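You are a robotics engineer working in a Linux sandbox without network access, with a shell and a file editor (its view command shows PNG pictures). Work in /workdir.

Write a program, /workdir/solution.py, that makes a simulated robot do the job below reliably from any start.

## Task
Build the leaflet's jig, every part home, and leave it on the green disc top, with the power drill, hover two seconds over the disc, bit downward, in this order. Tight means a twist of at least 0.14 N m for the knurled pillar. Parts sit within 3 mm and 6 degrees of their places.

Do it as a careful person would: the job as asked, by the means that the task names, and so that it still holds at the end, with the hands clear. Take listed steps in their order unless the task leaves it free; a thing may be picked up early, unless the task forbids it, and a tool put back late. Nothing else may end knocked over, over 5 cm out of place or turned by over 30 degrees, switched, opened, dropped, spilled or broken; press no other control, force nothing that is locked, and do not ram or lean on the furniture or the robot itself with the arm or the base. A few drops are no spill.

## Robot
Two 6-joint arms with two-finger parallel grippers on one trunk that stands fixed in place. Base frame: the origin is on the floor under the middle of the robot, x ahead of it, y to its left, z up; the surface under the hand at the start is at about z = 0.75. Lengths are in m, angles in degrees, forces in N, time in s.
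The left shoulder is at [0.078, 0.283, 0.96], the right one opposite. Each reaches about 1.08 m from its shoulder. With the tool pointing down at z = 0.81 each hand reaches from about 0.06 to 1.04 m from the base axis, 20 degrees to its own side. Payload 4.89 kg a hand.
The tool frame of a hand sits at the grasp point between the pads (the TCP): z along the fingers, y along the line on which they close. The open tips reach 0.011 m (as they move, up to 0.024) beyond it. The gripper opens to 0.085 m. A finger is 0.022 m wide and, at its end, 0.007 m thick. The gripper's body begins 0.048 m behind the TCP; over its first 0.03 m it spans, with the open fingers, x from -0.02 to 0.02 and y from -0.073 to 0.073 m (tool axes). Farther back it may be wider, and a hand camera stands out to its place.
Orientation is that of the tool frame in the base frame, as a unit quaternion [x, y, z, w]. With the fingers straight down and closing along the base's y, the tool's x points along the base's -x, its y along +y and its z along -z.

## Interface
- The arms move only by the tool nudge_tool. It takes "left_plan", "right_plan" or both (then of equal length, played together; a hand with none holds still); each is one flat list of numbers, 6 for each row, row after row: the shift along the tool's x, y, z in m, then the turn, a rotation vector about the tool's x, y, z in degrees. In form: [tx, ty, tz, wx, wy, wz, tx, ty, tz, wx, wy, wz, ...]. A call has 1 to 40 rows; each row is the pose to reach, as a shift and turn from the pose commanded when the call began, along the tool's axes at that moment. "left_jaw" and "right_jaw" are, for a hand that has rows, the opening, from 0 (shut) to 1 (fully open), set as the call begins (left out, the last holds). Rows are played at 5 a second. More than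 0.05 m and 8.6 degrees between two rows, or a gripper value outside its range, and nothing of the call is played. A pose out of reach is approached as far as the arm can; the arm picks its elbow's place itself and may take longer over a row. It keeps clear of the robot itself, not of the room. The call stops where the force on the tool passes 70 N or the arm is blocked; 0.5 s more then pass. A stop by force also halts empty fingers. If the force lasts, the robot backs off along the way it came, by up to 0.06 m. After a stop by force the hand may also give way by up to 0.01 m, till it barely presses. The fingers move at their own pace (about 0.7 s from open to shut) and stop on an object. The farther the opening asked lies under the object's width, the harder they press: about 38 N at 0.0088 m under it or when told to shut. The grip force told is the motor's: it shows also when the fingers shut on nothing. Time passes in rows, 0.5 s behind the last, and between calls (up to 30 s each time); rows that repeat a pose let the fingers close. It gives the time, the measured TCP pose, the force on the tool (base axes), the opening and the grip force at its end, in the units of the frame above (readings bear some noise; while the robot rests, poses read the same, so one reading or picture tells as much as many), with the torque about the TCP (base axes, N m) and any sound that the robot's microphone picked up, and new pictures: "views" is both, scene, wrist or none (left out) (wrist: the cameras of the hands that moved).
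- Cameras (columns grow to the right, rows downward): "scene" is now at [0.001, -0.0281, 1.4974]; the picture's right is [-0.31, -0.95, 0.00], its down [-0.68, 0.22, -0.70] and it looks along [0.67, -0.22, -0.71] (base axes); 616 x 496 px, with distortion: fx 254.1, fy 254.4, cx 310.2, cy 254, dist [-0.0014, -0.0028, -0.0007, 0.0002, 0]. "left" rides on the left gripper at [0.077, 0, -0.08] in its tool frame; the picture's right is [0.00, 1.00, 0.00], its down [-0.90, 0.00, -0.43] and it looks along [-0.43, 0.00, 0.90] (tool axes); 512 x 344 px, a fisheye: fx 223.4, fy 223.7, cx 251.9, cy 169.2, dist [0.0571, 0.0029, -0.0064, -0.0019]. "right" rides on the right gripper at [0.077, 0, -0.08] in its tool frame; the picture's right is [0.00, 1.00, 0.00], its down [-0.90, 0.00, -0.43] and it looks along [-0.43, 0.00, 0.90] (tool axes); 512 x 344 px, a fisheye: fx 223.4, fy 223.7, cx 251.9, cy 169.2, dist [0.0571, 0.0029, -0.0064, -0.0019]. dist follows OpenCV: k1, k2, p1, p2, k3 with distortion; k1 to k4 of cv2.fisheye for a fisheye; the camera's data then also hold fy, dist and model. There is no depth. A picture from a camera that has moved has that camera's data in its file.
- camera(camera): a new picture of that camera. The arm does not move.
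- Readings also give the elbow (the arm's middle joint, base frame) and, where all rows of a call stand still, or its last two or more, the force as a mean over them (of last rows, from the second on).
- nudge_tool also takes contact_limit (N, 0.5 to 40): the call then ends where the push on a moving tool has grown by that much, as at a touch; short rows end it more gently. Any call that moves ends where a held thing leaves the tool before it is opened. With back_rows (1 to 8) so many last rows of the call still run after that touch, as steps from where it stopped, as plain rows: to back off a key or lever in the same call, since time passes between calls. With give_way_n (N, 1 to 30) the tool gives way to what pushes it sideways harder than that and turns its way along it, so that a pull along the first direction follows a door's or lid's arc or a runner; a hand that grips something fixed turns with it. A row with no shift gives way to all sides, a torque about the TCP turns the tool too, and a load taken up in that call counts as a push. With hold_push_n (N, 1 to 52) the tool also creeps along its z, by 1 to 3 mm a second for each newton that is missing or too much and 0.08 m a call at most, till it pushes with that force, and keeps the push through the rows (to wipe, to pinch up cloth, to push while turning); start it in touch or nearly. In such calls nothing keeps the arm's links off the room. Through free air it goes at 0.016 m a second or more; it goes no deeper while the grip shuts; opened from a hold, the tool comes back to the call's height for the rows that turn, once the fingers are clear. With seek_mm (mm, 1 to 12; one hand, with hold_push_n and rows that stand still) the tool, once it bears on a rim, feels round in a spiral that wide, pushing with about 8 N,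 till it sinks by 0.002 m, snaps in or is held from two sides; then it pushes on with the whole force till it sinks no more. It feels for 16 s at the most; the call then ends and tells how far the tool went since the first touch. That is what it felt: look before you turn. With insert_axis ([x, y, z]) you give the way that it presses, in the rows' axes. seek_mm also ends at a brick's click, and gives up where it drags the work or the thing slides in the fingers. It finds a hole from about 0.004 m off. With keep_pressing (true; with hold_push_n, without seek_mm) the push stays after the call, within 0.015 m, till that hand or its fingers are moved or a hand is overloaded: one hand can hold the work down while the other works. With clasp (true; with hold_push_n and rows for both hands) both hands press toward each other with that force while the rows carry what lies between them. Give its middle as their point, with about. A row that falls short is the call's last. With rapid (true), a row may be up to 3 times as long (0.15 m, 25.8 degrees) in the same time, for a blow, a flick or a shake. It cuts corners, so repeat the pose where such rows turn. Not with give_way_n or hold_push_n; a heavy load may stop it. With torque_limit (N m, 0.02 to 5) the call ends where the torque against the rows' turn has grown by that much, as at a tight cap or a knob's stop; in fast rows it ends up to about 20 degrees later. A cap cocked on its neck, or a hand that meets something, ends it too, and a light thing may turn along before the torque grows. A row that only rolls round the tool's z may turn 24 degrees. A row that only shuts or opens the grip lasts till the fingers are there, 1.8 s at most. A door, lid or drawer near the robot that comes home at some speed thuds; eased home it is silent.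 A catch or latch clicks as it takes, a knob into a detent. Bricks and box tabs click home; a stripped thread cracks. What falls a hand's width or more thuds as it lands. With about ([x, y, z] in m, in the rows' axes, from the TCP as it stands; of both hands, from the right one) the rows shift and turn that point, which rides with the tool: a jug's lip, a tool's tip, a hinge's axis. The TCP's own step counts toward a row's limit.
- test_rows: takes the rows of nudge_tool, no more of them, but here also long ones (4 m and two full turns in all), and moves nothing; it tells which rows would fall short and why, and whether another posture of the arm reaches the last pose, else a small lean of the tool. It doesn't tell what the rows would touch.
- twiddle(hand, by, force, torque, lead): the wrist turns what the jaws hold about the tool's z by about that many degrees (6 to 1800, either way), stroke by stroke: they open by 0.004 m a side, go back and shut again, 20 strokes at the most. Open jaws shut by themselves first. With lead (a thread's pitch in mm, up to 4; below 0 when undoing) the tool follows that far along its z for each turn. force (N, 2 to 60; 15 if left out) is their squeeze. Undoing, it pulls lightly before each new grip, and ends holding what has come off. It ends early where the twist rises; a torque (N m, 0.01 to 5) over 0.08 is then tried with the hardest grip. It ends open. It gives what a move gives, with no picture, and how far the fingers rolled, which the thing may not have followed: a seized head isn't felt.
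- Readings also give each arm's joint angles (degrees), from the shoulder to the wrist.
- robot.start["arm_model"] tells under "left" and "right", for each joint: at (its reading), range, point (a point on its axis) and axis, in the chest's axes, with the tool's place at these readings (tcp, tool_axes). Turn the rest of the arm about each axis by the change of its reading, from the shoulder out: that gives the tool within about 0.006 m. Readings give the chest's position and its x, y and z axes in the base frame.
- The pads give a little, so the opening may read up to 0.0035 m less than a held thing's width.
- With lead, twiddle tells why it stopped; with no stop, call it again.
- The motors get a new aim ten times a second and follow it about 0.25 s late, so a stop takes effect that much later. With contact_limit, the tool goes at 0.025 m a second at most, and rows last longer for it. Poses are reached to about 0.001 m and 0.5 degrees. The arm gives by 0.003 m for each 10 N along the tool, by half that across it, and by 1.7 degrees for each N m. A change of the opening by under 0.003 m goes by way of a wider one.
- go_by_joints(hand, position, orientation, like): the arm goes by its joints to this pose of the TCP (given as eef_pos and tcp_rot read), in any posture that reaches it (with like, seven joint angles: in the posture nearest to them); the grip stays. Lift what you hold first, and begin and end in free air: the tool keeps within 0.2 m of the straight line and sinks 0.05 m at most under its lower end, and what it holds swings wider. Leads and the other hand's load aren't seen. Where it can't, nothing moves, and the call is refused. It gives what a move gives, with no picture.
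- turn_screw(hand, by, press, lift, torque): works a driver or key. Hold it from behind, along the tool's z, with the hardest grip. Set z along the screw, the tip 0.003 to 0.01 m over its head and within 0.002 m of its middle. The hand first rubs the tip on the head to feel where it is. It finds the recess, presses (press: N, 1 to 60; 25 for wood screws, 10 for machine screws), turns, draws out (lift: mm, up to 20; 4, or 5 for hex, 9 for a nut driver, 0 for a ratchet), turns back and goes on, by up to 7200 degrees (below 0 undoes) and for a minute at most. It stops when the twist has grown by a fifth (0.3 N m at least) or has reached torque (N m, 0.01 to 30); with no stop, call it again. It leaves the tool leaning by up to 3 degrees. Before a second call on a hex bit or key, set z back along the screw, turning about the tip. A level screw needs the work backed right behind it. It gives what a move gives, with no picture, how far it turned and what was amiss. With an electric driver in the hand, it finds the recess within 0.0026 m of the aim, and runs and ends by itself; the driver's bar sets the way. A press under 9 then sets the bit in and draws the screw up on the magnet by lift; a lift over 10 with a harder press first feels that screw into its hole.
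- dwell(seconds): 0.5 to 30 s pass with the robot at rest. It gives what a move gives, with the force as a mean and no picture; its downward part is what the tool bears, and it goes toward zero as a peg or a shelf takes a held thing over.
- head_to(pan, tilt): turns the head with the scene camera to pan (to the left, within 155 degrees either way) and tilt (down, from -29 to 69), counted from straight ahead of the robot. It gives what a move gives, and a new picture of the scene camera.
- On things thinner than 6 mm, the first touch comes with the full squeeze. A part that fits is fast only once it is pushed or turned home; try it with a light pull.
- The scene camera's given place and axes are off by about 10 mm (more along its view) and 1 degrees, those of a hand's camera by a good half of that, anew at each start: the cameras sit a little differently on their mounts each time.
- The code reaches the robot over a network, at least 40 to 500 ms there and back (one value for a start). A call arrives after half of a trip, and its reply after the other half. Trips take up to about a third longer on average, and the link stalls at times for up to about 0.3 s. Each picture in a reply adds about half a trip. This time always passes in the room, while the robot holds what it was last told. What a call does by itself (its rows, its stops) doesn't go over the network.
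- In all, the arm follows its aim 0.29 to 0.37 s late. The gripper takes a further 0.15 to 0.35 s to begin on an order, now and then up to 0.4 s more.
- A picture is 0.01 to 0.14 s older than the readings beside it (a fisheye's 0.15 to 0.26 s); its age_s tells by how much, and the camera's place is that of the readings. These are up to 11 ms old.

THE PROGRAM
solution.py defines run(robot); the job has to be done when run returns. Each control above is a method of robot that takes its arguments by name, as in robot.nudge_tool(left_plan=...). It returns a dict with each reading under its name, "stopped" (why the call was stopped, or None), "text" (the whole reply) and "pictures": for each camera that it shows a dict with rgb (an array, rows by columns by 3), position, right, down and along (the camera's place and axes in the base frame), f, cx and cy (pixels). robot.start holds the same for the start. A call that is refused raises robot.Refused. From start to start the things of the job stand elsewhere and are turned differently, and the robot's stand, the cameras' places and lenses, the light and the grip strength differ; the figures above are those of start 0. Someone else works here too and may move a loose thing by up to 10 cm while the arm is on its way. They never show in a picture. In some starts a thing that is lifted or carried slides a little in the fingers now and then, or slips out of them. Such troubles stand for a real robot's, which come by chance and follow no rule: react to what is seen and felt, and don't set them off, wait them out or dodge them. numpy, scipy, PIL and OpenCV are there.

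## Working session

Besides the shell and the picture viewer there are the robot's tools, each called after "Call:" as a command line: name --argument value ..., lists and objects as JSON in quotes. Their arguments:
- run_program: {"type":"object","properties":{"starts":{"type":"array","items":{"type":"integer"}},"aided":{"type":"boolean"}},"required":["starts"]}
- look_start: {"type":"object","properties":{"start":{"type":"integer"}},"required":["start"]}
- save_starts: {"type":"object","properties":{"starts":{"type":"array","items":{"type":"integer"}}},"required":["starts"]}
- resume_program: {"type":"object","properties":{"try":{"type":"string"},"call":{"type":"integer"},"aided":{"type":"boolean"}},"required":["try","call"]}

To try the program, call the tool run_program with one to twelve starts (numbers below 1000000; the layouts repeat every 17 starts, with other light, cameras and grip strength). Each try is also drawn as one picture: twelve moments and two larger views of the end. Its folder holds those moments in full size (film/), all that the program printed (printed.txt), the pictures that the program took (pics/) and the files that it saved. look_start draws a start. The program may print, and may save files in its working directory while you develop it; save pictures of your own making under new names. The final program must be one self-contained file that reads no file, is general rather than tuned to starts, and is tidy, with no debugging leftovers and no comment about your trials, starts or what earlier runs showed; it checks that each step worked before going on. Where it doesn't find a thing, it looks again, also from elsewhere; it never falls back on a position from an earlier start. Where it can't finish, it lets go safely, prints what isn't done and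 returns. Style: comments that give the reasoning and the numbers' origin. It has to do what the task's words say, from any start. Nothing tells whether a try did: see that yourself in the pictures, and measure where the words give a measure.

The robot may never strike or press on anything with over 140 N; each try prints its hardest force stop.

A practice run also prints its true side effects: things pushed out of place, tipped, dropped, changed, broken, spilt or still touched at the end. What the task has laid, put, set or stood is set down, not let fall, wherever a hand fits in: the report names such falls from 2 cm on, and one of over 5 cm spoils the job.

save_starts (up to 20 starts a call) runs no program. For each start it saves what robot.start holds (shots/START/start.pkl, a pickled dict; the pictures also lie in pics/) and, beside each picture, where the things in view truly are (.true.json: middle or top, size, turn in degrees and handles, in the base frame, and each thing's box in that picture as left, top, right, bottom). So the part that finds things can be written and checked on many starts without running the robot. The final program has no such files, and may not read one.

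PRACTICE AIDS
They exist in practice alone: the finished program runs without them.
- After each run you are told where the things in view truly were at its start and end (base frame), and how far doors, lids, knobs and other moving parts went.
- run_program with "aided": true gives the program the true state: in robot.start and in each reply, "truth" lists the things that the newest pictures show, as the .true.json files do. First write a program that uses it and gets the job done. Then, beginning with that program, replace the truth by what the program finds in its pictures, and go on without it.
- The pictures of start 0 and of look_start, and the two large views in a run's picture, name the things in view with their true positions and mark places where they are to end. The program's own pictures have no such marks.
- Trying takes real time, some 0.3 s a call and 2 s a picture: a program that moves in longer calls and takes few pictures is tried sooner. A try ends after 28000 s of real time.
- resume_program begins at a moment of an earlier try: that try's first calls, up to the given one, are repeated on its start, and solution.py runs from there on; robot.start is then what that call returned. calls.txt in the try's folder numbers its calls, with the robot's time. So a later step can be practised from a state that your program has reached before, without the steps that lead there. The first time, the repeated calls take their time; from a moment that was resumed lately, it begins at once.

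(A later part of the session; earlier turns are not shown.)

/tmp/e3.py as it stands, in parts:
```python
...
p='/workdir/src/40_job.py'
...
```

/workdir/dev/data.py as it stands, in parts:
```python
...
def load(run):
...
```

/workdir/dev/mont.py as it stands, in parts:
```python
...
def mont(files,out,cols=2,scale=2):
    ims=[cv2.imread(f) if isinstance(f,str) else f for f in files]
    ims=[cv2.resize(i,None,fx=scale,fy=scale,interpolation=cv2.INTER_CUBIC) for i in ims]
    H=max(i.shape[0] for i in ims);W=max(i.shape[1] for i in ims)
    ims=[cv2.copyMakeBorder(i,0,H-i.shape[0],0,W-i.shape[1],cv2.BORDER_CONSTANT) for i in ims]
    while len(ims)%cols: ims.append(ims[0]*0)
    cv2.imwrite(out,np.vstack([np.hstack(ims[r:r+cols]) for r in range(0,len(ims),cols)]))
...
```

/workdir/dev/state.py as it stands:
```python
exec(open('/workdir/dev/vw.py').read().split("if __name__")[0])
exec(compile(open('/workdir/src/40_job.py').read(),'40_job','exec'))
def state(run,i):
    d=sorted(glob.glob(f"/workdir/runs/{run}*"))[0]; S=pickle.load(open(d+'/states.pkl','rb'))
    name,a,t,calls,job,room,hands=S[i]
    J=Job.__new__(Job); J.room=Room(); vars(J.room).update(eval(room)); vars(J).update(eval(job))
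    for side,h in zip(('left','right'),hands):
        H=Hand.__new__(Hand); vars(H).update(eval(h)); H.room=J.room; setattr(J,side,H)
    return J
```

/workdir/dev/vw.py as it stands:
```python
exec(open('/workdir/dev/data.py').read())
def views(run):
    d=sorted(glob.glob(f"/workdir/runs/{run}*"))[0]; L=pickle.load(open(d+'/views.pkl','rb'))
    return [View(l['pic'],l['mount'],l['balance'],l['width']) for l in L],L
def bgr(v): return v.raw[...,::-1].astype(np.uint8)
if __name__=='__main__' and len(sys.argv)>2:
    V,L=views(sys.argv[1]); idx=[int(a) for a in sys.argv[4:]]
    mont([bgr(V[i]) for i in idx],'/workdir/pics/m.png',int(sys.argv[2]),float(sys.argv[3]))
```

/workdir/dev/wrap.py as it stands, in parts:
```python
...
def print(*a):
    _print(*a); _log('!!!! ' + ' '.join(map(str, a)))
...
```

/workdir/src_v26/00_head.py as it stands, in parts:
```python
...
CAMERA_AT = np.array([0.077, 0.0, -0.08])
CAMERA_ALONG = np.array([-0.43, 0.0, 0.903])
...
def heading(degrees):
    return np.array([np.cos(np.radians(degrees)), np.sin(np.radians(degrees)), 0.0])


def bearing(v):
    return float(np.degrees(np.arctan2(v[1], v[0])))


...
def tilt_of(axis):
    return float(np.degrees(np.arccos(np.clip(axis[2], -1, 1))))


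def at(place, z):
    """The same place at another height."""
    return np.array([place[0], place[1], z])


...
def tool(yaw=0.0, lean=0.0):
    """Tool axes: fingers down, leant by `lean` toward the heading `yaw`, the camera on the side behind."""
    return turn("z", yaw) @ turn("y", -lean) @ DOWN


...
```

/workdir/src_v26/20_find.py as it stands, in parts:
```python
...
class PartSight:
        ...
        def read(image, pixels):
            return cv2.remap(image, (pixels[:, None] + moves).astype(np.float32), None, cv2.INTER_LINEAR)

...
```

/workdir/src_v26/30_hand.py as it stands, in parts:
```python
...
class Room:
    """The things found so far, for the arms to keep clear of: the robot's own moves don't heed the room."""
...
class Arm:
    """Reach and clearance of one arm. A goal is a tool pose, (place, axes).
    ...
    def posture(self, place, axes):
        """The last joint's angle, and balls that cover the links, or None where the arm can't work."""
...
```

Call:
run_program --starts '[112,113,114,115,116,117,118,119,120,121,122,123]'

```text
start 112: the program ran to its end; ended at 825 s after 345 calls; force stops 0; side effects: none; picture: runs/036_start112/film.png
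truly, at the start (base frame, m): green disc top top [0.764, -0.382, 0.997], turned 1.0 degrees; jig base middle [0.765, 0.26, 0.777], turned -90.0 degrees; jig bridge middle [0.682, 0.26, 0.776], turned -90.0 degrees; knurled pillar middle [0.514, 0.24, 0.771], turned 105.0 degrees; drill bush middle [0.529, 0.07, 0.762], turned -48.0 degrees; knurled pillar middle [0.605, 0.295, 0.78], turned 0.0 degrees; drill bush middle [0.505, 0.356, 0.762], turned 32.0 degrees; power drill middle [0.951, 0.043, 0.888], turned 161.0 degrees; round green disc middle [0.764, -0.382, 0.888], turned 1.0 degrees
truly, at the end (base frame, m): green disc top top [0.764, -0.382, 0.997], turned 1.0 degrees; jig base middle [0.776, -0.471, 1.004], turned -177.0 degrees; jig bridge middle [0.775, -0.471, 1.032], turned -177.0 degrees; knurled pillar middle [0.714, -0.474, 1.022], turned -20.0 degrees; drill bush middle [0.753, -0.472, 1.038], turned 135.0 degrees; drill bush middle [0.797, -0.47, 1.038], turned -156.0 degrees; power drill middle [0.948, 0.044, 0.888], turned 161.0 degrees; round green disc middle [0.764, -0.382, 0.888], turned 1.0 degrees
truly, parts that move: drill chuck turns from 0 (shut) to 360 (open) degrees: 0 at the start, 0 to 0 on the way, 0 at the end; drill torque collar turns from 0 (shut) to 240 (open) degrees: 240 at the start, 240 to 240 on the way, 240 at the end; drill speed switch slides from 0 (shut) to 12 (open) mm: 0 at the start, 0 to 0 on the way, 0 at the end; drill trigger slides from 0 (shut) to 9 (open) mm: -0 at the start, -0 to -0 on the way, -0 at the end; battery release button turns from 0 (shut) to 12 (open) degrees: -0 at the start, -0 to -0 on the way, -0 at the end; drill direction switch slides from -5 (shut) to 5 (open) mm: 5 at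 the start, 5 to 5 on the way, 5 at the end
fit pillar: the pillar 1 slipped out of the fingers

start 113: the program ran to its end; ended at 782 s after 333 calls; force stops 0; side effects: none; picture: runs/036_start113/film.png
truly, at the start (base frame, m): green disc top top [0.756, -0.433, 0.997], turned 2.0 degrees; jig base middle [0.765, 0.26, 0.777], turned -90.0 degrees; jig bridge middle [0.682, 0.26, 0.776], turned -90.0 degrees; knurled pillar middle [0.489, 0.335, 0.771], turned -150.0 degrees; drill bush middle [0.527, 0.142, 0.762], turned 80.0 degrees; knurled pillar middle [0.511, 0.402, 0.771], turned 26.0 degrees; drill bush middle [0.5, 0.193, 0.762], turned -101.0 degrees; power drill middle [0.918, 0.062, 0.888], turned 176.0 degrees; round green disc middle [0.757, -0.433, 0.888], turned 2.0 degrees
truly, at the end (base frame, m): green disc top top [0.756, -0.433, 0.997], turned 2.0 degrees; jig base middle [0.764, -0.529, 1.004], turned -2.0 degrees; jig bridge middle [0.764, -0.529, 1.032], turned -2.0 degrees; knurled pillar middle [0.702, -0.527, 1.022], turned -22.0 degrees; drill bush middle [0.742, -0.528, 1.038], turned 111.0 degrees; drill bush middle [0.786, -0.53, 1.038], turned -104.0 degrees; power drill middle [0.912, 0.062, 0.888], turned 176.0 degrees; round green disc middle [0.757, -0.433, 0.888], turned 2.0 degrees
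truly, parts that move: drill chuck turns from 0 (shut) to 360 (open) degrees: 0 at the start, 0 to 0 on the way, 0 at the end; drill torque collar turns from 0 (shut) to 240 (open) degrees: 240 at the start, 240 to 240 on the way, 240 at the end; drill trigger slides from 0 (shut) to 9 (open) mm: -0 at the start, -0 to -0 on the way, -0 at the end; battery release button turns from 0 (shut) to 12 (open) degrees: -0 at the start, -0 to -0 on the way, -0 at the end; drill speed switch slides from 0 (shut) to 12 (open) mm: 0 at the start, 0 to 0 on the way, 0 at the end; drill direction switch slides from -5 (shut) to 5 (open) mm: 5 at the start, 5 to 5 on the way, 5 at the end

start 114: the program ran to its end; ended at 829 s after 374 calls; force stops 0; side effects: none; picture: runs/036_start114/film.png
truly, at the start (base frame, m): green disc top top [0.768, -0.463, 0.997], turned 5.0 degrees; jig base middle [0.765, 0.21, 0.777], turned -90.0 degrees; jig bridge middle [0.682, 0.21, 0.776], turned -90.0 degrees; knurled pillar middle [0.503, 0.338, 0.771], turned 106.0 degrees; drill bush middle [0.605, 0.175, 0.77], turned 0.0 degrees; knurled pillar middle [0.501, 0.27, 0.771], turned -58.0 degrees; drill bush middle [0.526, 0.155, 0.762], turned 54.0 degrees; power drill middle [0.934, 0.031, 0.888], turned -176.0 degrees; round green disc middle [0.769, -0.463, 0.888], turned 5.0 degrees
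truly, at the end (base frame, m): green disc top top [0.768, -0.463, 0.997], turned 5.0 degrees; jig base middle [0.763, -0.554, 1.004], turned 176.0 degrees; jig bridge middle [0.762, -0.553, 1.032], turned 176.0 degrees; knurled pillar middle [0.701, -0.55, 1.022], turned -14.0 degrees; drill bush middle [0.784, -0.555, 1.038], turned 176.0 degrees; drill bush middle [0.74, -0.552, 1.038], turned -126.0 degrees; power drill middle [0.934, 0.029, 0.888], turned -176.0 degrees; round green disc middle [0.769, -0.463, 0.888], turned 5.0 degrees
truly, parts that move: drill chuck turns from 0 (shut) to 360 (open) degrees: 0 at the start, 0 to 0 on the way, 0 at the end; drill torque collar turns from 0 (shut) to 240 (open) degrees: 240 at the start, 240 to 240 on the way, 240 at the end; drill speed switch slides from 0 (shut) to 12 (open) mm: 0 at the start, 0 to 0 on the way, 0 at the end; drill trigger slides from 0 (shut) to 9 (open) mm: -0 at the start, -0 to -0 on the way, -0 at the end; battery release button turns from 0 (shut) to 12 (open) degrees: -0 at the start, -0 to -0 on the way, -0 at the end; drill direction switch slides from -5 (shut) to 5 (open) mm: 5 at the start, 5 to 5 on the way, 5 at the end
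fit pillar: the pillar 1 slipped out of the fingers

start 115: the program ran to its end; ended at 819 s after 366 calls; force stops 0; side effects: none; picture: runs/036_start115/film.png
truly, at the start (base frame, m): green disc top top [0.765, -0.35, 0.997], turned 0.0 degrees; jig base middle [0.765, 0.31, 0.777], turned -90.0 degrees; jig bridge middle [0.682, 0.31, 0.776], turned -90.0 degrees; knurled pillar middle [0.605, 0.405, 0.78], turned 0.0 degrees; drill bush middle [0.565, 0.117, 0.762], turned -20.0 degrees; knurled pillar middle [0.524, 0.328, 0.771], turned -4.0 degrees; drill bush middle [0.523, 0.28, 0.762], turned -147.0 degrees; power drill middle [0.976, 0.104, 0.888], turned 147.0 degrees; round green disc middle [0.766, -0.35, 0.888], turned 0.0 degrees
truly, at the end (base frame, m): green disc top top [0.765, -0.35, 0.997], turned 0.0 degrees; jig base middle [0.774, -0.445, 1.004], turned 5.0 degrees; jig bridge middle [0.775, -0.445, 1.032], turned 5.0 degrees; knurled pillar middle [0.712, -0.451, 1.022], turned 131.0 degrees; drill bush middle [0.797, -0.443, 1.038], turned -64.0 degrees; knurled pillar middle [0.836, -0.439, 1.022], turned 120.0 degrees; drill bush middle [0.753, -0.447, 1.038], turned -143.0 degrees; power drill middle [0.977, 0.104, 0.888], turned 147.0 degrees; round green disc middle [0.766, -0.35, 0.888], turned 0.0 degrees
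truly, parts that move: drill chuck turns from 0 (shut) to 360 (open) degrees: 0 at the start, 0 to 0 on the way, 0 at the end; drill torque collar turns from 0 (shut) to 240 (open) degrees: 240 at the start, 240 to 240 on the way, 240 at the end; battery release button turns from 0 (shut) to 12 (open) degrees: -0 at the start, -0 to -0 on the way, -0 at the end; drill trigger slides from 0 (shut) to 9 (open) mm: -0 at the start, -0 to -0 on the way, -0 at the end; drill direction switch slides from -5 (shut) to 5 (open) mm: 5 at the start, 5 to 5 on the way, 5 at the end; drill speed switch slides from 0 (shut) to 12 (open) mm: 0 at the start, 0 to 0 on the way, 0 at the end
fit bush: the bush 2 slipped out of the fingers
jig to disc: the right hand has no clear way
jig to disc: the right hand has no clear way

start 116: the program ran to its end; ended at 818 s after 328 calls; force stops 0; side effects: none; picture: runs/036_start116/film.png
truly, at the start (base frame, m): green disc top top [0.831, -0.414, 0.997], turned 0.0 degrees; jig base middle [0.815, 0.26, 0.777], turned -90.0 degrees; jig bridge middle [0.732, 0.26, 0.776], turned -90.0 degrees; knurled pillar middle [0.655, 0.355, 0.78], turned 0.0 degrees; drill bush middle [0.573, 0.27, 0.762], turned 156.0 degrees; knurled pillar middle [0.655, 0.295, 0.78], turned 0.0 degrees; drill bush middle [0.581, 0.127, 0.762], turned 143.0 degrees; power drill middle [0.856, 0.017, 0.888], turned 147.0 degrees; round green disc middle [0.832, -0.414, 0.888], turned 0.0 degrees
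truly, at the end (base frame, m): green disc top top [0.831, -0.414, 0.997], turned 0.0 degrees; jig base middle [0.843, -0.495, 1.004], turned 1.0 degrees; jig bridge middle [0.842, -0.495, 1.032], turned 1.0 degrees; drill bush middle [0.82, -0.495, 1.038], turned 158.0 degrees; knurled pillar middle [0.781, -0.496, 1.022], turned -173.0 degrees; drill bush middle [0.864, -0.495, 1.038], turned 145.0 degrees; power drill middle [0.855, 0.018, 0.888], turned 147.0 degrees; round green disc middle [0.832, -0.414, 0.888], turned 0.0 degrees
truly, parts that move: drill chuck turns from 0 (shut) to 360 (open) degrees: 0 at the start, 0 to 0 on the way, 0 at the end; drill torque collar turns from 0 (shut) to 240 (open) degrees: 240 at the start, 240 to 240 on the way, 240 at the end; drill speed switch slides from 0 (shut) to 12 (open) mm: 0 at the start, 0 to 0 on the way, 0 at the end; drill trigger slides from 0 (shut) to 9 (open) mm: -0 at the start, -0 to -0 on the way, -0 at the end; battery release button turns from 0 (shut) to 12 (open) degrees: -0 at the start, -0 to -0 on the way, -0 at the end; drill direction switch slides from -5 (shut) to 5 (open) mm: 5 at the start, 5 to 5 on the way, 5 at the end

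start 117: the program ran to its end; ended at 727 s after 337 calls; force stops 0; side effects: none; picture: runs/036_start117/film.png
truly, at the start (base frame, m): green disc top top [0.757, -0.474, 0.997], turned 2.0 degrees; jig base middle [0.765, 0.21, 0.777], turned -90.0 degrees; jig bridge middle [0.682, 0.21, 0.776], turned -90.0 degrees; knurled pillar middle [0.503, 0.287, 0.771], turned 108.0 degrees; drill bush middle [0.533, 0.223, 0.762], turned 114.0 degrees; knurled pillar middle [0.605, 0.245, 0.78], turned 0.0 degrees; drill bush middle [0.501, -0.046, 0.762], turned 50.0 degrees; power drill middle [0.866, -0.059, 0.888], turned 177.0 degrees; round green disc middle [0.757, -0.474, 0.888], turned 2.0 degrees
truly, at the end (base frame, m): green disc top top [0.757, -0.474, 0.997], turned 2.0 degrees; jig base middle [0.755, -0.568, 1.004], turned -5.0 degrees; jig bridge middle [0.754, -0.568, 1.032], turned -5.0 degrees; drill bush middle [0.733, -0.567, 1.038], turned 108.0 degrees; knurled pillar middle [0.693, -0.563, 1.022], turned 124.0 degrees; drill bush middle [0.776, -0.57, 1.038], turned 46.0 degrees; power drill middle [0.864, -0.058, 0.888], turned 176.0 degrees; round green disc middle [0.757, -0.474, 0.888], turned 2.0 degrees
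truly, parts that move: drill chuck turns from 0 (shut) to 360 (open) degrees: 0 at the start, 0 to 0 on the way, 0 at the end; drill torque collar turns from 0 (shut) to 240 (open) degrees: 240 at the start, 240 to 240 on the way, 240 at the end; drill speed switch slides from 0 (shut) to 12 (open) mm: 0 at the start, 0 to 0 on the way, 0 at the end; drill trigger slides from 0 (shut) to 9 (open) mm: -0 at the start, -0 to -0 on the way, -0 at the end; battery release button turns from 0 (shut) to 12 (open) degrees: -0 at the start, -0 to -0 on the way, -0 at the end; drill direction switch slides from -5 (shut) to 5 (open) mm: 5 at the start, 5 to 5 on the way, 5 at the end

start 118: the program ran to its end; ended at 840 s after 352 calls; force stops 0; side effects: none; picture: runs/036_start118/film.png
truly, at the start (base frame, m): green disc top top [0.731, -0.406, 0.997], turned -4.0 degrees; jig base middle [0.715, 0.26, 0.777], turned -90.0 degrees; jig bridge middle [0.632, 0.26, 0.776], turned -90.0 degrees; knurled pillar middle [0.457, 0.247, 0.771], turned 10.0 degrees; drill bush middle [0.458, 0.086, 0.762], turned 87.0 degrees; knurled pillar middle [0.555, 0.295, 0.78], turned 0.0 degrees; drill bush middle [0.446, 0.295, 0.762], turned 72.0 degrees; power drill middle [0.925, 0.015, 0.888], turned 174.0 degrees; round green disc middle [0.731, -0.406, 0.888], turned -4.0 degrees
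truly, at the end (base frame, m): green disc top top [0.731, -0.406, 0.997], turned -4.0 degrees; jig base middle [0.73, -0.503, 1.004], turned 0.0 degrees; jig bridge middle [0.73, -0.503, 1.032], turned 0.0 degrees; knurled pillar middle [0.792, -0.503, 1.022], turned 129.0 degrees; drill bush middle [0.752, -0.503, 1.038], turned 0.0 degrees; knurled pillar middle [0.668, -0.503, 1.022], turned 131.0 degrees; drill bush middle [0.708, -0.503, 1.038], turned 70.0 degrees; power drill middle [0.926, 0.015, 0.888], turned 173.0 degrees; round green disc middle [0.731, -0.406, 0.888], turned -4.0 degrees
truly, parts that move: drill chuck turns from 0 (shut) to 360 (open) degrees: 0 at the start, 0 to 0 on the way, 0 at the end; drill torque collar turns from 0 (shut) to 240 (open) degrees: 240 at the start, 240 to 240 on the way, 240 at the end; battery release button turns from 0 (shut) to 12 (open) degrees: -0 at the start, -0 to -0 on the way, -0 at the end; drill speed switch slides from 0 (shut) to 12 (open) mm: 0 at the start, 0 to 0 on the way, 0 at the end; drill trigger slides from 0 (shut) to 9 (open) mm: -0 at the start, -0 to -0 on the way, -0 at the end; drill direction switch slides from -5 (shut) to 5 (open) mm: 5 at the start, 5 to 5 on the way, 5 at the end
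fit bush: the bush 1 slipped out of the fingers

start 119: the program ran to its end; ended at 867 s after 376 calls; force stops 0; side effects: none; picture: runs/036_start119/film.png
truly, at the start (base frame, m): green disc top top [0.735, -0.425, 0.997], turned -1.0 degrees; jig base middle [0.715, 0.26, 0.777], turned -90.0 degrees; jig bridge middle [0.632, 0.26, 0.776], turned -90.0 degrees; knurled pillar middle [0.555, 0.355, 0.78], turned 0.0 degrees; drill bush middle [0.521, 0.032, 0.762], turned 64.0 degrees; knurled pillar middle [0.463, 0.342, 0.771], turned 148.0 degrees; drill bush middle [0.448, 0.207, 0.762], turned -125.0 degrees; power drill middle [0.861, 0.141, 0.888], turned 173.0 degrees; round green disc middle [0.736, -0.425, 0.888], turned -1.0 degrees
truly, at the end (base frame, m): green disc top top [0.735, -0.425, 0.997], turned -1.0 degrees; jig base middle [0.738, -0.518, 1.004], turned -1.0 degrees; jig bridge middle [0.738, -0.518, 1.032], turned -1.0 degrees; knurled pillar middle [0.676, -0.517, 1.022], turned 128.0 degrees; drill bush middle [0.716, -0.518, 1.038], turned 66.0 degrees; knurled pillar middle [0.8, -0.519, 1.022], turned -160.0 degrees; drill bush middle [0.76, -0.518, 1.038], turned -122.0 degrees; power drill middle [0.861, 0.138, 0.888], turned 173.0 degrees; round green disc middle [0.736, -0.425, 0.888], turned -1.0 degrees
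truly, parts that move: drill chuck turns from 0 (shut) to 360 (open) degrees: 0 at the start, 0 to 0 on the way, 0 at the end; drill torque collar turns from 0 (shut) to 240 (open) degrees: 240 at the start, 240 to 240 on the way, 240 at the end; drill speed switch slides from 0 (shut) to 12 (open) mm: 0 at the start, 0 to 0 on the way, -0 at the end; drill trigger slides from 0 (shut) to 9 (open) mm: -0 at the start, -0 to -0 on the way, -0 at the end; battery release button turns from 0 (shut) to 12 (open) degrees: -0 at the start, -0 to -0 on the way, -0 at the end; drill direction switch slides from -5 (shut) to 5 (open) mm: 5 at the start, 5 to 5 on the way, 5 at the end
fit bridge: there is no room to grip the bridge

start 120: the program ran to its end; ended at 923 s after 426 calls; force stops 0; side effects: none; picture: runs/036_start120/film.png
truly, at the start (base frame, m): green disc top top [0.822, -0.344, 0.997], turned 1.0 degrees; jig base middle [0.815, 0.26, 0.777], turned -90.0 degrees; jig bridge middle [0.732, 0.26, 0.776], turned -90.0 degrees; knurled pillar middle [0.542, 0.134, 0.771], turned -170.0 degrees; drill bush middle [0.544, 0.301, 0.762], turned 20.0 degrees; knurled pillar middle [0.538, 0.374, 0.771], turned 143.0 degrees; drill bush middle [0.655, 0.165, 0.77], turned 0.0 degrees; power drill middle [0.978, 0.063, 0.888], turned 176.0 degrees; round green disc middle [0.823, -0.344, 0.888], turned 1.0 degrees
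truly, at the end (base frame, m): green disc top top [0.822, -0.344, 0.997], turned 1.0 degrees; jig base middle [0.836, -0.434, 1.004], turned 6.0 degrees; jig bridge middle [0.836, -0.433, 1.032], turned 6.0 degrees; knurled pillar middle [0.898, -0.427, 1.022], turned -110.0 degrees; drill bush middle [0.858, -0.431, 1.038], turned 28.0 degrees; knurled pillar middle [0.774, -0.44, 1.022], turned -35.0 degrees; drill bush middle [0.814, -0.435, 1.038], turned 28.0 degrees; power drill middle [0.969, 0.066, 0.888], turned 175.0 degrees; round green disc middle [0.823, -0.344, 0.888], turned 1.0 degrees
truly, parts that move: drill chuck turns from 0 (shut) to 360 (open) degrees: 0 at the start, 0 to 0 on the way, 0 at the end; drill torque collar turns from 0 (shut) to 240 (open) degrees: 240 at the start, 240 to 240 on the way, 240 at the end; drill speed switch slides from 0 (shut) to 12 (open) mm: 0 at the start, 0 to 0 on the way, 0 at the end; battery release button turns from 0 (shut) to 12 (open) degrees: -0 at the start, -0 to -0 on the way, -0 at the end; drill trigger slides from 0 (shut) to 9 (open) mm: -0 at the start, -0 to -0 on the way, -0 at the end; drill direction switch slides from -5 (shut) to 5 (open) mm: 5 at the start, 5 to 5 on the way, 5 at the end
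fit pillar: the pillar 2 shifted in the fingers
jig to disc: the base shifted in the fingers

start 121: the program ran to its end; ended at 824 s after 361 calls; force stops 0; side effects: none; picture: runs/036_start121/film.png
truly, at the start (base frame, m): green disc top top [0.824, -0.497, 0.997], turned 1.0 degrees; jig base middle [0.815, 0.21, 0.777], turned -90.0 degrees; jig bridge middle [0.732, 0.21, 0.776], turned -90.0 degrees; knurled pillar middle [0.655, 0.305, 0.78], turned 0.0 degrees; drill bush middle [0.558, 0.302, 0.762], turned -72.0 degrees; knurled pillar middle [0.588, 0.068, 0.771], turned -81.0 degrees; drill bush middle [0.655, 0.115, 0.77], turned 0.0 degrees; power drill middle [1.003, 0.042, 0.888], turned 157.0 degrees; round green disc middle [0.824, -0.497, 0.888], turned 1.0 degrees
truly, at the end (base frame, m): green disc top top [0.824, -0.497, 0.997], turned 1.0 degrees; jig base middle [0.829, -0.587, 1.004], turned -6.0 degrees; jig bridge middle [0.829, -0.588, 1.032], turned -6.0 degrees; knurled pillar middle [0.767, -0.581, 1.022], turned 122.0 degrees; drill bush middle [0.851, -0.59, 1.038], turned -72.0 degrees; drill bush middle [0.807, -0.585, 1.038], turned -8.0 degrees; power drill middle [1.004, 0.042, 0.888], turned 157.0 degrees; round green disc middle [0.824, -0.497, 0.888], turned 1.0 degrees
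truly, parts that move: drill chuck turns from 0 (shut) to 360 (open) degrees: 0 at the start, 0 to 0 on the way, 0 at the end; drill torque collar turns from 0 (shut) to 240 (open) degrees: 240 at the start, 240 to 240 on the way, 240 at the end; drill trigger slides from 0 (shut) to 9 (open) mm: -0 at the start, -0 to -0 on the way, -0 at the end; battery release button turns from 0 (shut) to 12 (open) degrees: -0 at the start, -0 to -0 on the way, -0 at the end; drill speed switch slides from 0 (shut) to 12 (open) mm: 0 at the start, 0 to 0 on the way, 0 at the end; drill direction switch slides from -5 (shut) to 5 (open) mm: 5 at the start, 5 to 5 on the way, 5 at the end
fit bridge: there is no room to grip the bridge

start 122: the program ran to its end; ended at 834 s after 341 calls; force stops 0; side effects: none; picture: runs/036_start122/film.png
truly, at the start (base frame, m): green disc top top [0.754, -0.404, 0.997], turned 2.0 degrees; jig base middle [0.765, 0.26, 0.777], turned -90.0 degrees; jig bridge middle [0.682, 0.26, 0.776], turned -90.0 degrees; knurled pillar middle [0.526, 0.236, 0.771], turned -79.0 degrees; drill bush middle [0.605, 0.225, 0.77], turned 0.0 degrees; knurled pillar middle [0.505, 0.09, 0.771], turned 124.0 degrees; drill bush middle [0.516, 0.313, 0.762], turned 115.0 degrees; power drill middle [0.851, 0.038, 0.888], turned 151.0 degrees; round green disc middle [0.755, -0.404, 0.888], turned 2.0 degrees; drill chuck middle [0.743, 0.099, 0.948], turned to 0.0 degrees (shut 0.0, open 360.0)
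truly, at the end (base frame, m): green disc top top [0.754, -0.404, 0.997], turned 2.0 degrees; jig base middle [0.752, -0.488, 1.004], turned 1.0 degrees; jig bridge middle [0.752, -0.488, 1.032], turned 1.0 degrees; knurled pillar middle [0.69, -0.49, 1.022], turned 45.0 degrees; drill bush middle [0.73, -0.489, 1.038], turned 2.0 degrees; knurled pillar middle [0.814, -0.487, 1.022], turned -176.0 degrees; drill bush middle [0.774, -0.488, 1.038], turned 115.0 degrees; power drill middle [0.85, 0.036, 0.888], turned 150.0 degrees; round green disc middle [0.755, -0.404, 0.888], turned 2.0 degrees
truly, parts that move: drill chuck turns from 0 (shut) to 360 (open) degrees: 0 at the start, 0 to 0 on the way, 0 at the end; drill torque collar turns from 0 (shut) to 240 (open) degrees: 240 at the start, 240 to 240 on the way, 240 at the end; drill speed switch slides from 0 (shut) to 12 (open) mm: 0 at the start, 0 to 0 on the way, 0 at the end; drill trigger slides from 0 (shut) to 9 (open) mm: -0 at the start, -0 to -0 on the way, -0 at the end; battery release button turns from 0 (shut) to 12 (open) degrees: -0 at the start, -0 to -0 on the way, -0 at the end; drill direction switch slides from -5 (shut) to 5 (open) mm: 5 at the start, 5 to 5 on the way, 5 at the end

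start 123: the program ran to its end; ended at 1054 s after 389 calls; force stops 0; side effects: none; picture: runs/036_start123/film.png
truly, at the start (base frame, m): green disc top top [0.811, -0.526, 0.997], turned -2.0 degrees; jig base middle [0.815, 0.11, 0.777], turned -90.0 degrees; jig bridge middle [0.732, 0.11, 0.776], turned -90.0 degrees; knurled pillar middle [0.616, -0.095, 0.771], turned -62.0 degrees; drill bush middle [0.585, 0.076, 0.762], turned -20.0 degrees; knurled pillar middle [0.536, 0.203, 0.771], turned 114.0 degrees; drill bush middle [0.655, 0.015, 0.77], turned 0.0 degrees; power drill middle [0.968, -0.051, 0.888], turned 165.0 degrees; round green disc middle [0.812, -0.526, 0.888], turned -2.0 degrees
truly, at the end (base frame, m): green disc top top [0.811, -0.526, 0.997], turned -2.0 degrees; jig base middle [0.807, -0.617, 1.004], turned 172.0 degrees; jig bridge middle [0.807, -0.618, 1.032], turned 172.0 degrees; knurled pillar middle [0.745, -0.608, 1.022], turned 73.0 degrees; drill bush middle [0.786, -0.615, 1.038], turned 148.0 degrees; drill bush middle [0.829, -0.621, 1.038], turned 155.0 degrees; power drill middle [0.967, -0.05, 0.888], turned 165.0 degrees; round green disc middle [0.812, -0.526, 0.888], turned -2.0 degrees
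truly, parts that move: drill chuck turns from 0 (shut) to 360 (open) degrees: 0 at the start, 0 to 0 on the way, 0 at the end; drill torque collar turns from 0 (shut) to 240 (open) degrees: 240 at the start, 240 to 240 on the way, 240 at the end; drill speed switch slides from 0 (shut) to 12 (open) mm: 0 at the start, 0 to 0 on the way, 0 at the end; drill trigger slides from 0 (shut) to 9 (open) mm: -0 at the start, -0 to -0 on the way, -0 at the end; battery release button turns from 0 (shut) to 12 (open) degrees: -0 at the start, -0 to -0 on the way, -0 at the end; drill direction switch slides from -5 (shut) to 5 (open) mm: 5 at the start, 5 to 5 on the way, 5 at the end
fit bush: the bush 1 slipped out of the fingers
```

```bash
cd /workdir && cp solution.py old/solution_036.py && cat src/*.py | cmp - solution.py && ls runs/036_start115 runs/036_start115/film && grep -n "dwell" runs/036_start1*/calls.txt && tail -n 3 runs/036_start115/calls.txt | cut -c1-200
```

```text
runs/036_start115:
calls.txt
film
film.png
pics
printed.txt
solution.py

runs/036_start115/film:
00_0s.png
01_25s.png
02_70s.png
03_95s.png
04_143s.png
05_185s.png
06_257s.png
07_331s.png
08_417s.png
09_533s.png
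10_735s.png
11_819s.png
runs/036_start112/calls.txt:316:316 745.6 s dwell
runs/036_start113/calls.txt:306:306 705.2 s dwell
runs/036_start114/calls.txt:347:347 754.7 s dwell
runs/036_start115/calls.txt:337:337 742.5 s dwell
runs/036_start116/calls.txt:302:302 739.4 s dwell
runs/036_start117/calls.txt:310:310 654.2 s dwell
runs/036_start118/calls.txt:324:324 761.6 s dwell
runs/036_start119/calls.txt:349:349 789.9 s dwell
runs/036_start120/calls.txt:398:398 846.1 s dwell
runs/036_start121/calls.txt:335:335 748.5 s dwell
runs/036_start122/calls.txt:314:314 754.0 s dwell
runs/036_start123/calls.txt:363:363 969.1 s dwell
364 810.8 s nudge_tool
365 814.9 s nudge_tool
366 818.9 s nudge_tool
```

View /workdir/runs/036_start115/film.png

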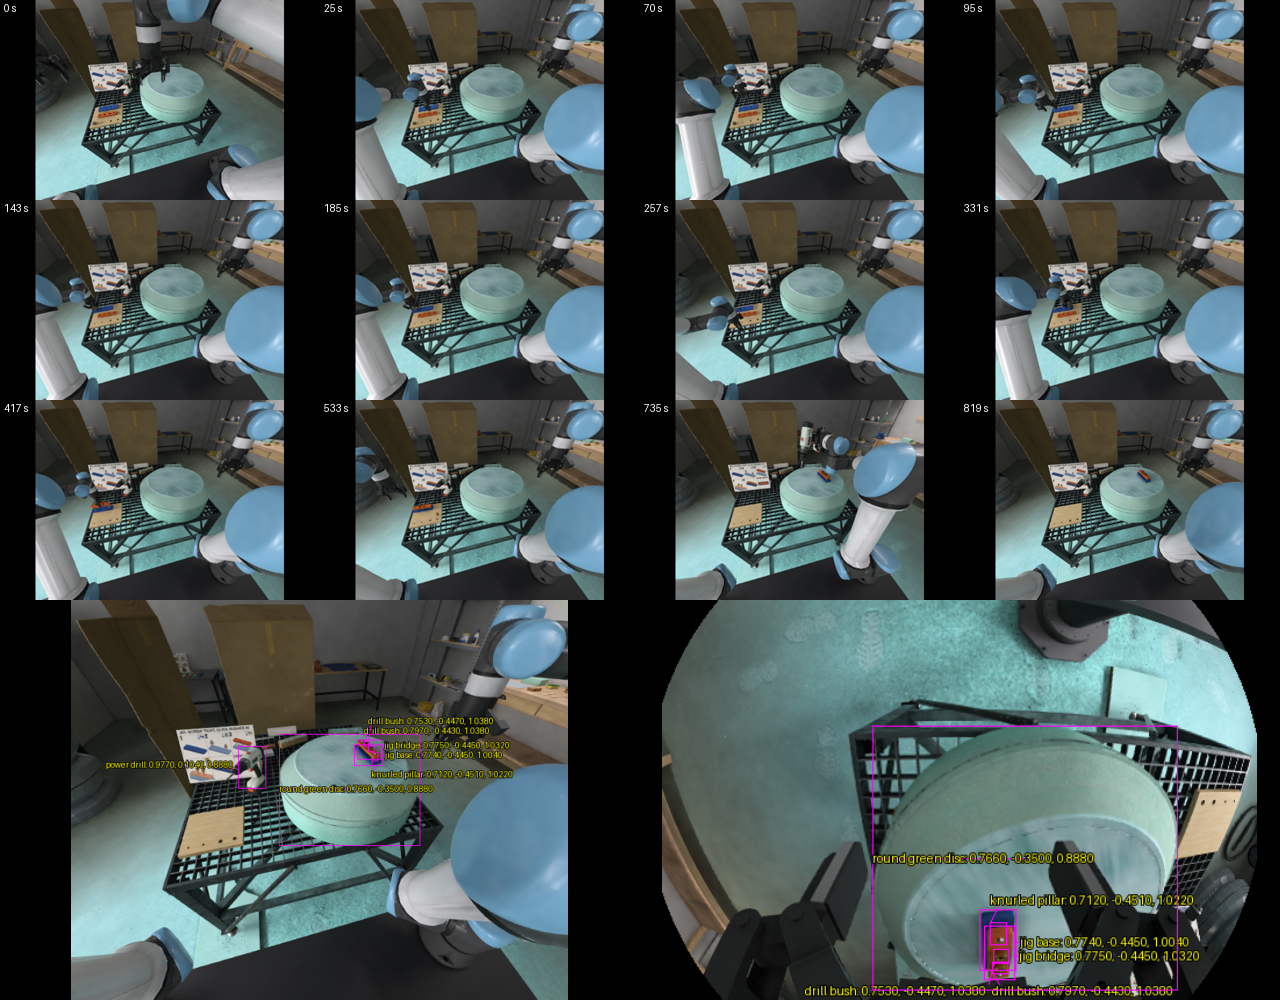

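```bash
cd /workdir && python3 - <<'E'
import glob,re,cv2,sys
sys.path.insert(0,'dev'); from mont import mont
tiles=[]
for d in sorted(glob.glob('runs/036_*')):
    t=[float(l.split()[1]) for l in open(d+'/calls.txt') if 'dwell' in l][0]
    f=min(glob.glob(d+'/film/*.png'),key=lambda p:abs(int(re.search(r'_(\d+)s',p.split('/')[-1])[1])-(t-1)))
    im=cv2.imread(f); cv2.putText(im,f"{d[-3:]} {f.split('_')[-1][:-4]} dwell {t:.0f}",(5,22),0,0.7,(0,255,255),2); tiles.append(im)
mont(tiles,'pics/m.png',4,0.75)
E
awk '$2>440 && $2<640' runs/036_start115/calls.txt | awk '{printf "%s:%s%s ",$1,$2,($4=="camera"?"C":"")}'; echo; ls runs/036_start115/pics | tail -40 | tr '\n' ' '; cat runs/036_start115/printed.txt; grep -l "no clear way" runs/*/printed.txt
```

```text
198:447.8 199:447.9C 200:449.1 201:452.0 202:453.9 203:455.2 204:462.6 205:468.9 206:469.0C 207:470.3 208:472.8 209:475.1 210:476.9 211:479.0 212:480.3 213:481.5 214:484.0 215:485.8 216:487.3 217:488.6 218:491.0 219:491.0C 220:494.6 221:494.7C 222:496.9 223:497.1C 224:505.6 225:505.7C 226:506.9 227:510.0 228:512.6 229:513.9 230:520.8 231:522.1 232:524.0 233:525.2 234:527.4 235:529.3 236:529.4C 237:533.0 238:533.1C 239:535.0 240:535.0C 241:536.9 242:537.0C 243:540.2 244:540.3C 245:541.7 246:541.8C 247:554.8 248:554.9C 249:556.4 250:559.5 251:562.0 252:563.4 253:570.6 254:572.4 255:572.5C 256:573.8 257:576.7 258:578.4 259:580.6 260:581.9 261:583.7 262:586.1 263:587.8 264:589.4 265:592.9 266:595.0 267:595.1C 268:599.9 269:600.0C 270:601.5 271:601.6C 272:603.0 273:605.9 274:607.8 275:609.2 276:614.0 277:618.4 278:619.5 279:621.4 280:623.1 281:624.6 282:627.8 283:632.9 284:633.0C 285:635.3 286:635.4C 287:637.6 288:637.7C 289:639.3 290:639.4C 
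288_left.json 288_left.png 296_left.json 296_left.png 309_left.json 309_left.png 311_left.json 311_left.png 313_left.json 313_left.png 327_right.json 327_right.png 329_right.json 329_right.png 331_right.json 331_right.png 333_right.json 333_right.png 345_right.json 345_right.png 348_left.json 348_left.png 350_left.json 350_left.png 352_left.json 352_left.png 354_left.json 354_left.png 367_left.json 367_left.png 369_left.json 369_left.png 373_right.json 373_right.png 398_left.json 398_left.png 400_left.json 400_left.png 402_left.json 402_left.png fit bush: the bush 2 slipped out of the fingers
jig to disc: the right hand has no clear way
jig to disc: the right hand has no clear way
runs/012_start0/printed.txt
runs/012_start1/printed.txt
runs/013_start2/printed.txt
runs/013_start3/printed.txt
runs/016_start10/printed.txt
runs/019_start25/printed.txt
runs/019_start5/printed.txt
runs/036_start115/printed.txt
```

View /workdir/pics/m.png

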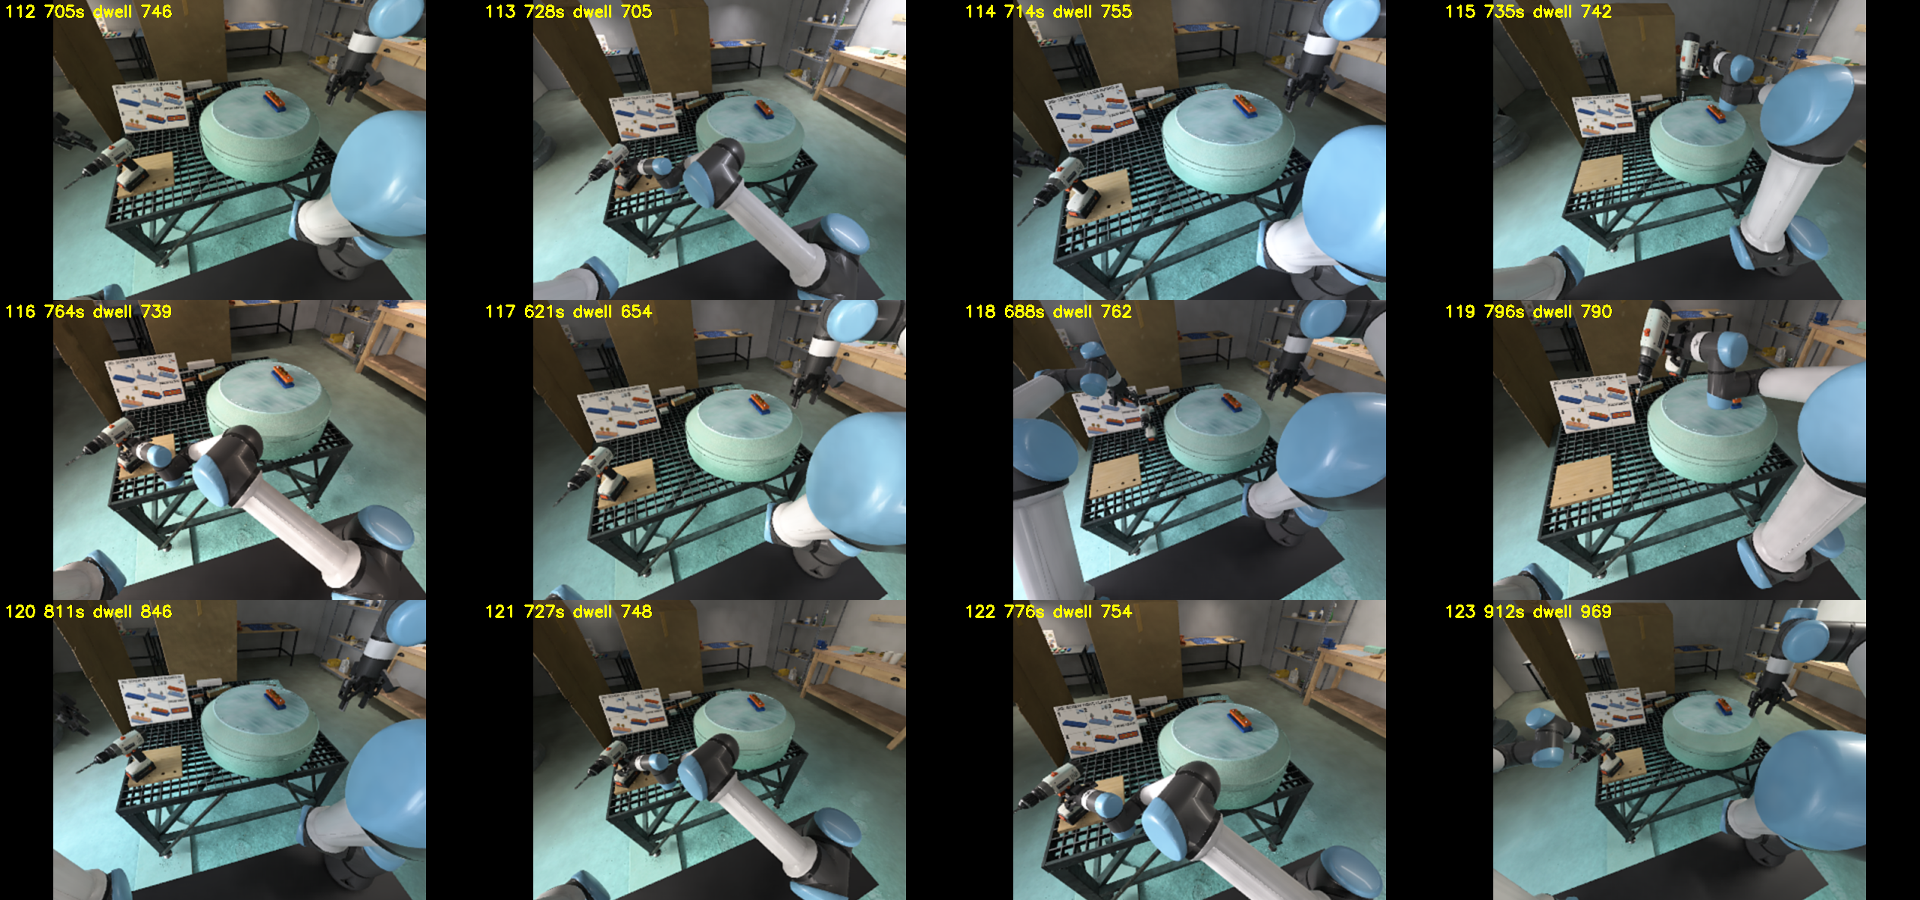

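```bash
cd /workdir && python3 - <<'E'
import glob,json,numpy as np
F=sorted(f for f in glob.glob('runs/036_start115/pics/*.json'))
C=[l.split() for l in open('runs/036_start115/calls.txt') if 'camera' in l]
F=[f for f in F if not f.split('/')[-1].startswith('000')]
print(len(F),len(C))
for f,c in list(zip(F,C))[-32:-6]:
    j=json.load(open(f)); print(c[0],c[1],f.split('/')[-1],np.round(j['position'],3),np.round(j['along'],2))
E
grep -h HOVER runs/03[45]_*/log.txt | grep power | sort -u | head -12
```

```text
67 67
199 447.9 236_left.json [0.445 0.278 0.918] [ 0.43  0.   -0.9 ]
206 469.0 243_left.json [0.762 0.455 0.946] [ 0.   -0.43 -0.9 ]
219 491.0 257_left.json [0.763 0.385 0.979] [-0.   -0.43 -0.9 ]
221 494.7 259_left.json [0.564 0.116 0.938] [ 0.43 -0.   -0.9 ]
223 497.1 261_left.json [0.505 0.177 0.915] [ 0.31 -0.31 -0.9 ]
225 505.7 264_left.json [0.488 0.117 0.918] [ 0.43  0.   -0.9 ]
236 529.4 275_left.json [0.765 0.382 0.98 ] [-0.   -0.43 -0.9 ]
238 533.1 278_left.json [0.545 0.391 1.134] [ 0.43 -0.   -0.9 ]
240 535.0 280_left.json [0.542 0.234 1.139] [ 0.43 -0.   -0.9 ]
242 537.0 282_left.json [0.542 0.091 1.13 ] [ 0.43 -0.   -0.9 ]
244 540.3 284_left.json [0.657 0.216 0.957] [ 0.3  -0.31 -0.9 ]
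246 541.8 286_left.json [0.593 0.28  0.938] [ 0.3  -0.31 -0.9 ]
248 554.9 288_left.json [0.582 0.212 0.94 ] [ 0.43  0.   -0.9 ]
255 572.5 296_left.json [0.765 0.409 0.945] [-0.01 -0.43 -0.9 ]
267 595.1 309_left.json [0.638 0.316 1.094] [ 0.43 -0.   -0.9 ]
269 600.0 311_left.json [0.763 0.384 0.977] [-0.01 -0.44 -0.9 ]
271 601.6 313_left.json [0.764 0.43  0.916] [-0.01 -0.44 -0.9 ]
284 633.0 327_right.json [0.603 0.223 0.965] [ 0.49  0.43 -0.76]
286 635.4 329_right.json [0.602 0.222 0.966] [ 0.49  0.42 -0.76]
288 637.7 331_right.json [0.601 0.221 0.966] [ 0.49  0.42 -0.76]
290 639.4 333_right.json [0.596 0.216 0.92 ] [ 0.33  0.28 -0.9 ]
301 660.2 345_right.json [ 0.742 -0.446  1.205] [ 0.43  0.03 -0.9 ]
304 666.5 348_left.json [0.637 0.314 1.092] [ 0.42 -0.   -0.91]
306 669.5 350_left.json [0.766 0.147 1.128] [ 0.69 -0.14 -0.71]
308 671.8 352_left.json [0.856 0.276 1.12 ] [ 0.4  -0.59 -0.7 ]
310 673.5 354_left.json [0.857 0.182 1.086] [ 0.54 -0.36 -0.76]
        HOVER power drill [0.757, -0.485, 1.265] yaw 170.0 tilt 91
        HOVER power drill [0.772, -0.534, 1.266] yaw 153.0 tilt 91
        HOVER power drill [0.779, -0.456, 1.265] yaw 171.0 tilt 92
        HOVER power drill [0.78, -0.363, 1.266] yaw -167.0 tilt 91
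        HOVER power drill [0.824, -0.586, 1.264] yaw 139.0 tilt 90
        HOVER power drill [0.824, -0.586, 1.264] yaw 140.0 tilt 90
        HOVER power drill [0.828, -0.423, 1.267] yaw 169.0 tilt 91
        HOVER power drill [0.849, -0.56, 1.265] yaw 131.0 tilt 91
        HOVER power drill [0.862, -0.472, 1.266] yaw 131.0 tilt 92
        HOVER power drill [0.862, -0.519, 1.266] yaw 136.0 tilt 91
        HOVER power drill [0.864, -0.523, 1.267] yaw 137.0 tilt 91
```

```bash
cd /workdir && ls shots | tr '\n' ' '; cat dev/q37.py | head -30; cat > dev/q47.py <<'E'
exec(open('/workdir/dev/vw.py').read().split("if __name__")[0])
import json
S=pickle.load(open(sorted(glob.glob('/workdir/shots/*/start.pkl'))[0],'rb'))
j=json.load(open('/workdir/runs/036_start115/pics/333_right.json'))
axes=np.array([j['right'],j['down'],j['along']]).T@np.array([[0,1,0],np.cross(CAMERA_ALONG,[0,1,0]),CAMERA_ALONG])
u,_,v=np.linalg.svd(axes); axes=u@v
tcp=np.array(j['position'])-axes@CAMERA_AT; print('pre-grip',tcp,bearing(axes[:,1])-90,tilt_of(-axes[:,2]))
arm=Arm(S,'right',Room()); ax=tool(bearing(axes[:,1])-90)
for d in (-0.002,0,0.001,0.002,0.003,0.004,0.005,0.006):
    p=tcp+d*heading(bearing(tcp-arm.root))
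    print(d,[arm.posture(at(p,z),ax)[1] is not None for z in (0.7915+0.04,0.7915+0.05)])
E
python3 dev/q47.py
```

```text
0 1 10 11 12 13 14 15 16 2 3 4 5 6 7 8 9 # how often can a fallen part be stood up? simulated over all layouts
exec(open('/workdir/dev/state.py').read())
from multiprocessing import Pool
import collections
runs={}
for d in sorted(glob.glob('/workdir/runs/03[0-3]*')):
    runs[int(d.split('start')[1])%17]=os.path.basename(d)
def spots_of(J,name):
    if hasattr(J,'spots'): return J.spots(name)
    spots = [within(J.board, (x, y, 0)) for x in (-0.08, -0.05) for y in (-0.065, 0, 0.065)]
    spots += [at(within(J.board, (-0.17, y, 0)), TABLE_Z) for y in (-0.07, 0, 0.07)]
    return [spot for spot in spots if J.room.gap(np.array([[*spot, 0]]), (name, "board", "table")) > 0.03]
def one(arg):
    lay,k=arg; rng=np.random.default_rng(lay*1000+k)
    J=state(runs[lay],1); H=J.left; part=(PILLAR,BUSH)[k%2]; name=J.loose(part)[0]
    src=J.room.things.pop(name)[0].place
    if part is BUSH:
        J.forget(PILLAR); J.fitted={(PILLAR,0),(PILLAR,3)}; J.bridged=True; J.note(BASE,J.plates[BASE])
    dst=J.hole(part,0 if part is PILLAR else 1)+rng.choice([0,1])*(J.hole(part,3 if part is PILLAR else 2)-J.hole(part,0 if part is PILLAR else 1))
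    while True:
        p=src+(dst-src)*rng.uniform()+np.array([*rng.normal(0,0.04,2),0])
        tilt=rng.choice([90,90,116,52] if part is PILLAR else [90,90,71,40,180]); axis=turn('z',rng.uniform(0,360))@turn('y',tilt)@UP
        f=J.supports(p+np.array([0.008*heading(a) for a in range(0,360,45)]))
        if f.min()!=f.max(): continue
        lie=Lie(at(p,f[0]+extent(part,axis)),axis)
        balls=np.array([[*(lie.middle+axis*((lo+hi)/2-part.middle)),min(r,(hi-lo)/2+0.004)] for lo,hi,r in part.steps])
        if J.room.gap(balls,('table',))>-0.001: break
    first=lie; t=time.process_time(); out='loop'; dist=0
    for n in range(3):
        J.note_part(part,name,lie.middle)
pre-grip [0.6547 0.2664 0.8398] 40.79299995009566 0.18717097902808574
-0.002 [True, True]
0 [True, True]
0.001 [True, False]
0.002 [False, False]
0.003 [False, False]
0.004 [False, False]
0.005 [False, False]
0.006 [False, False]
```

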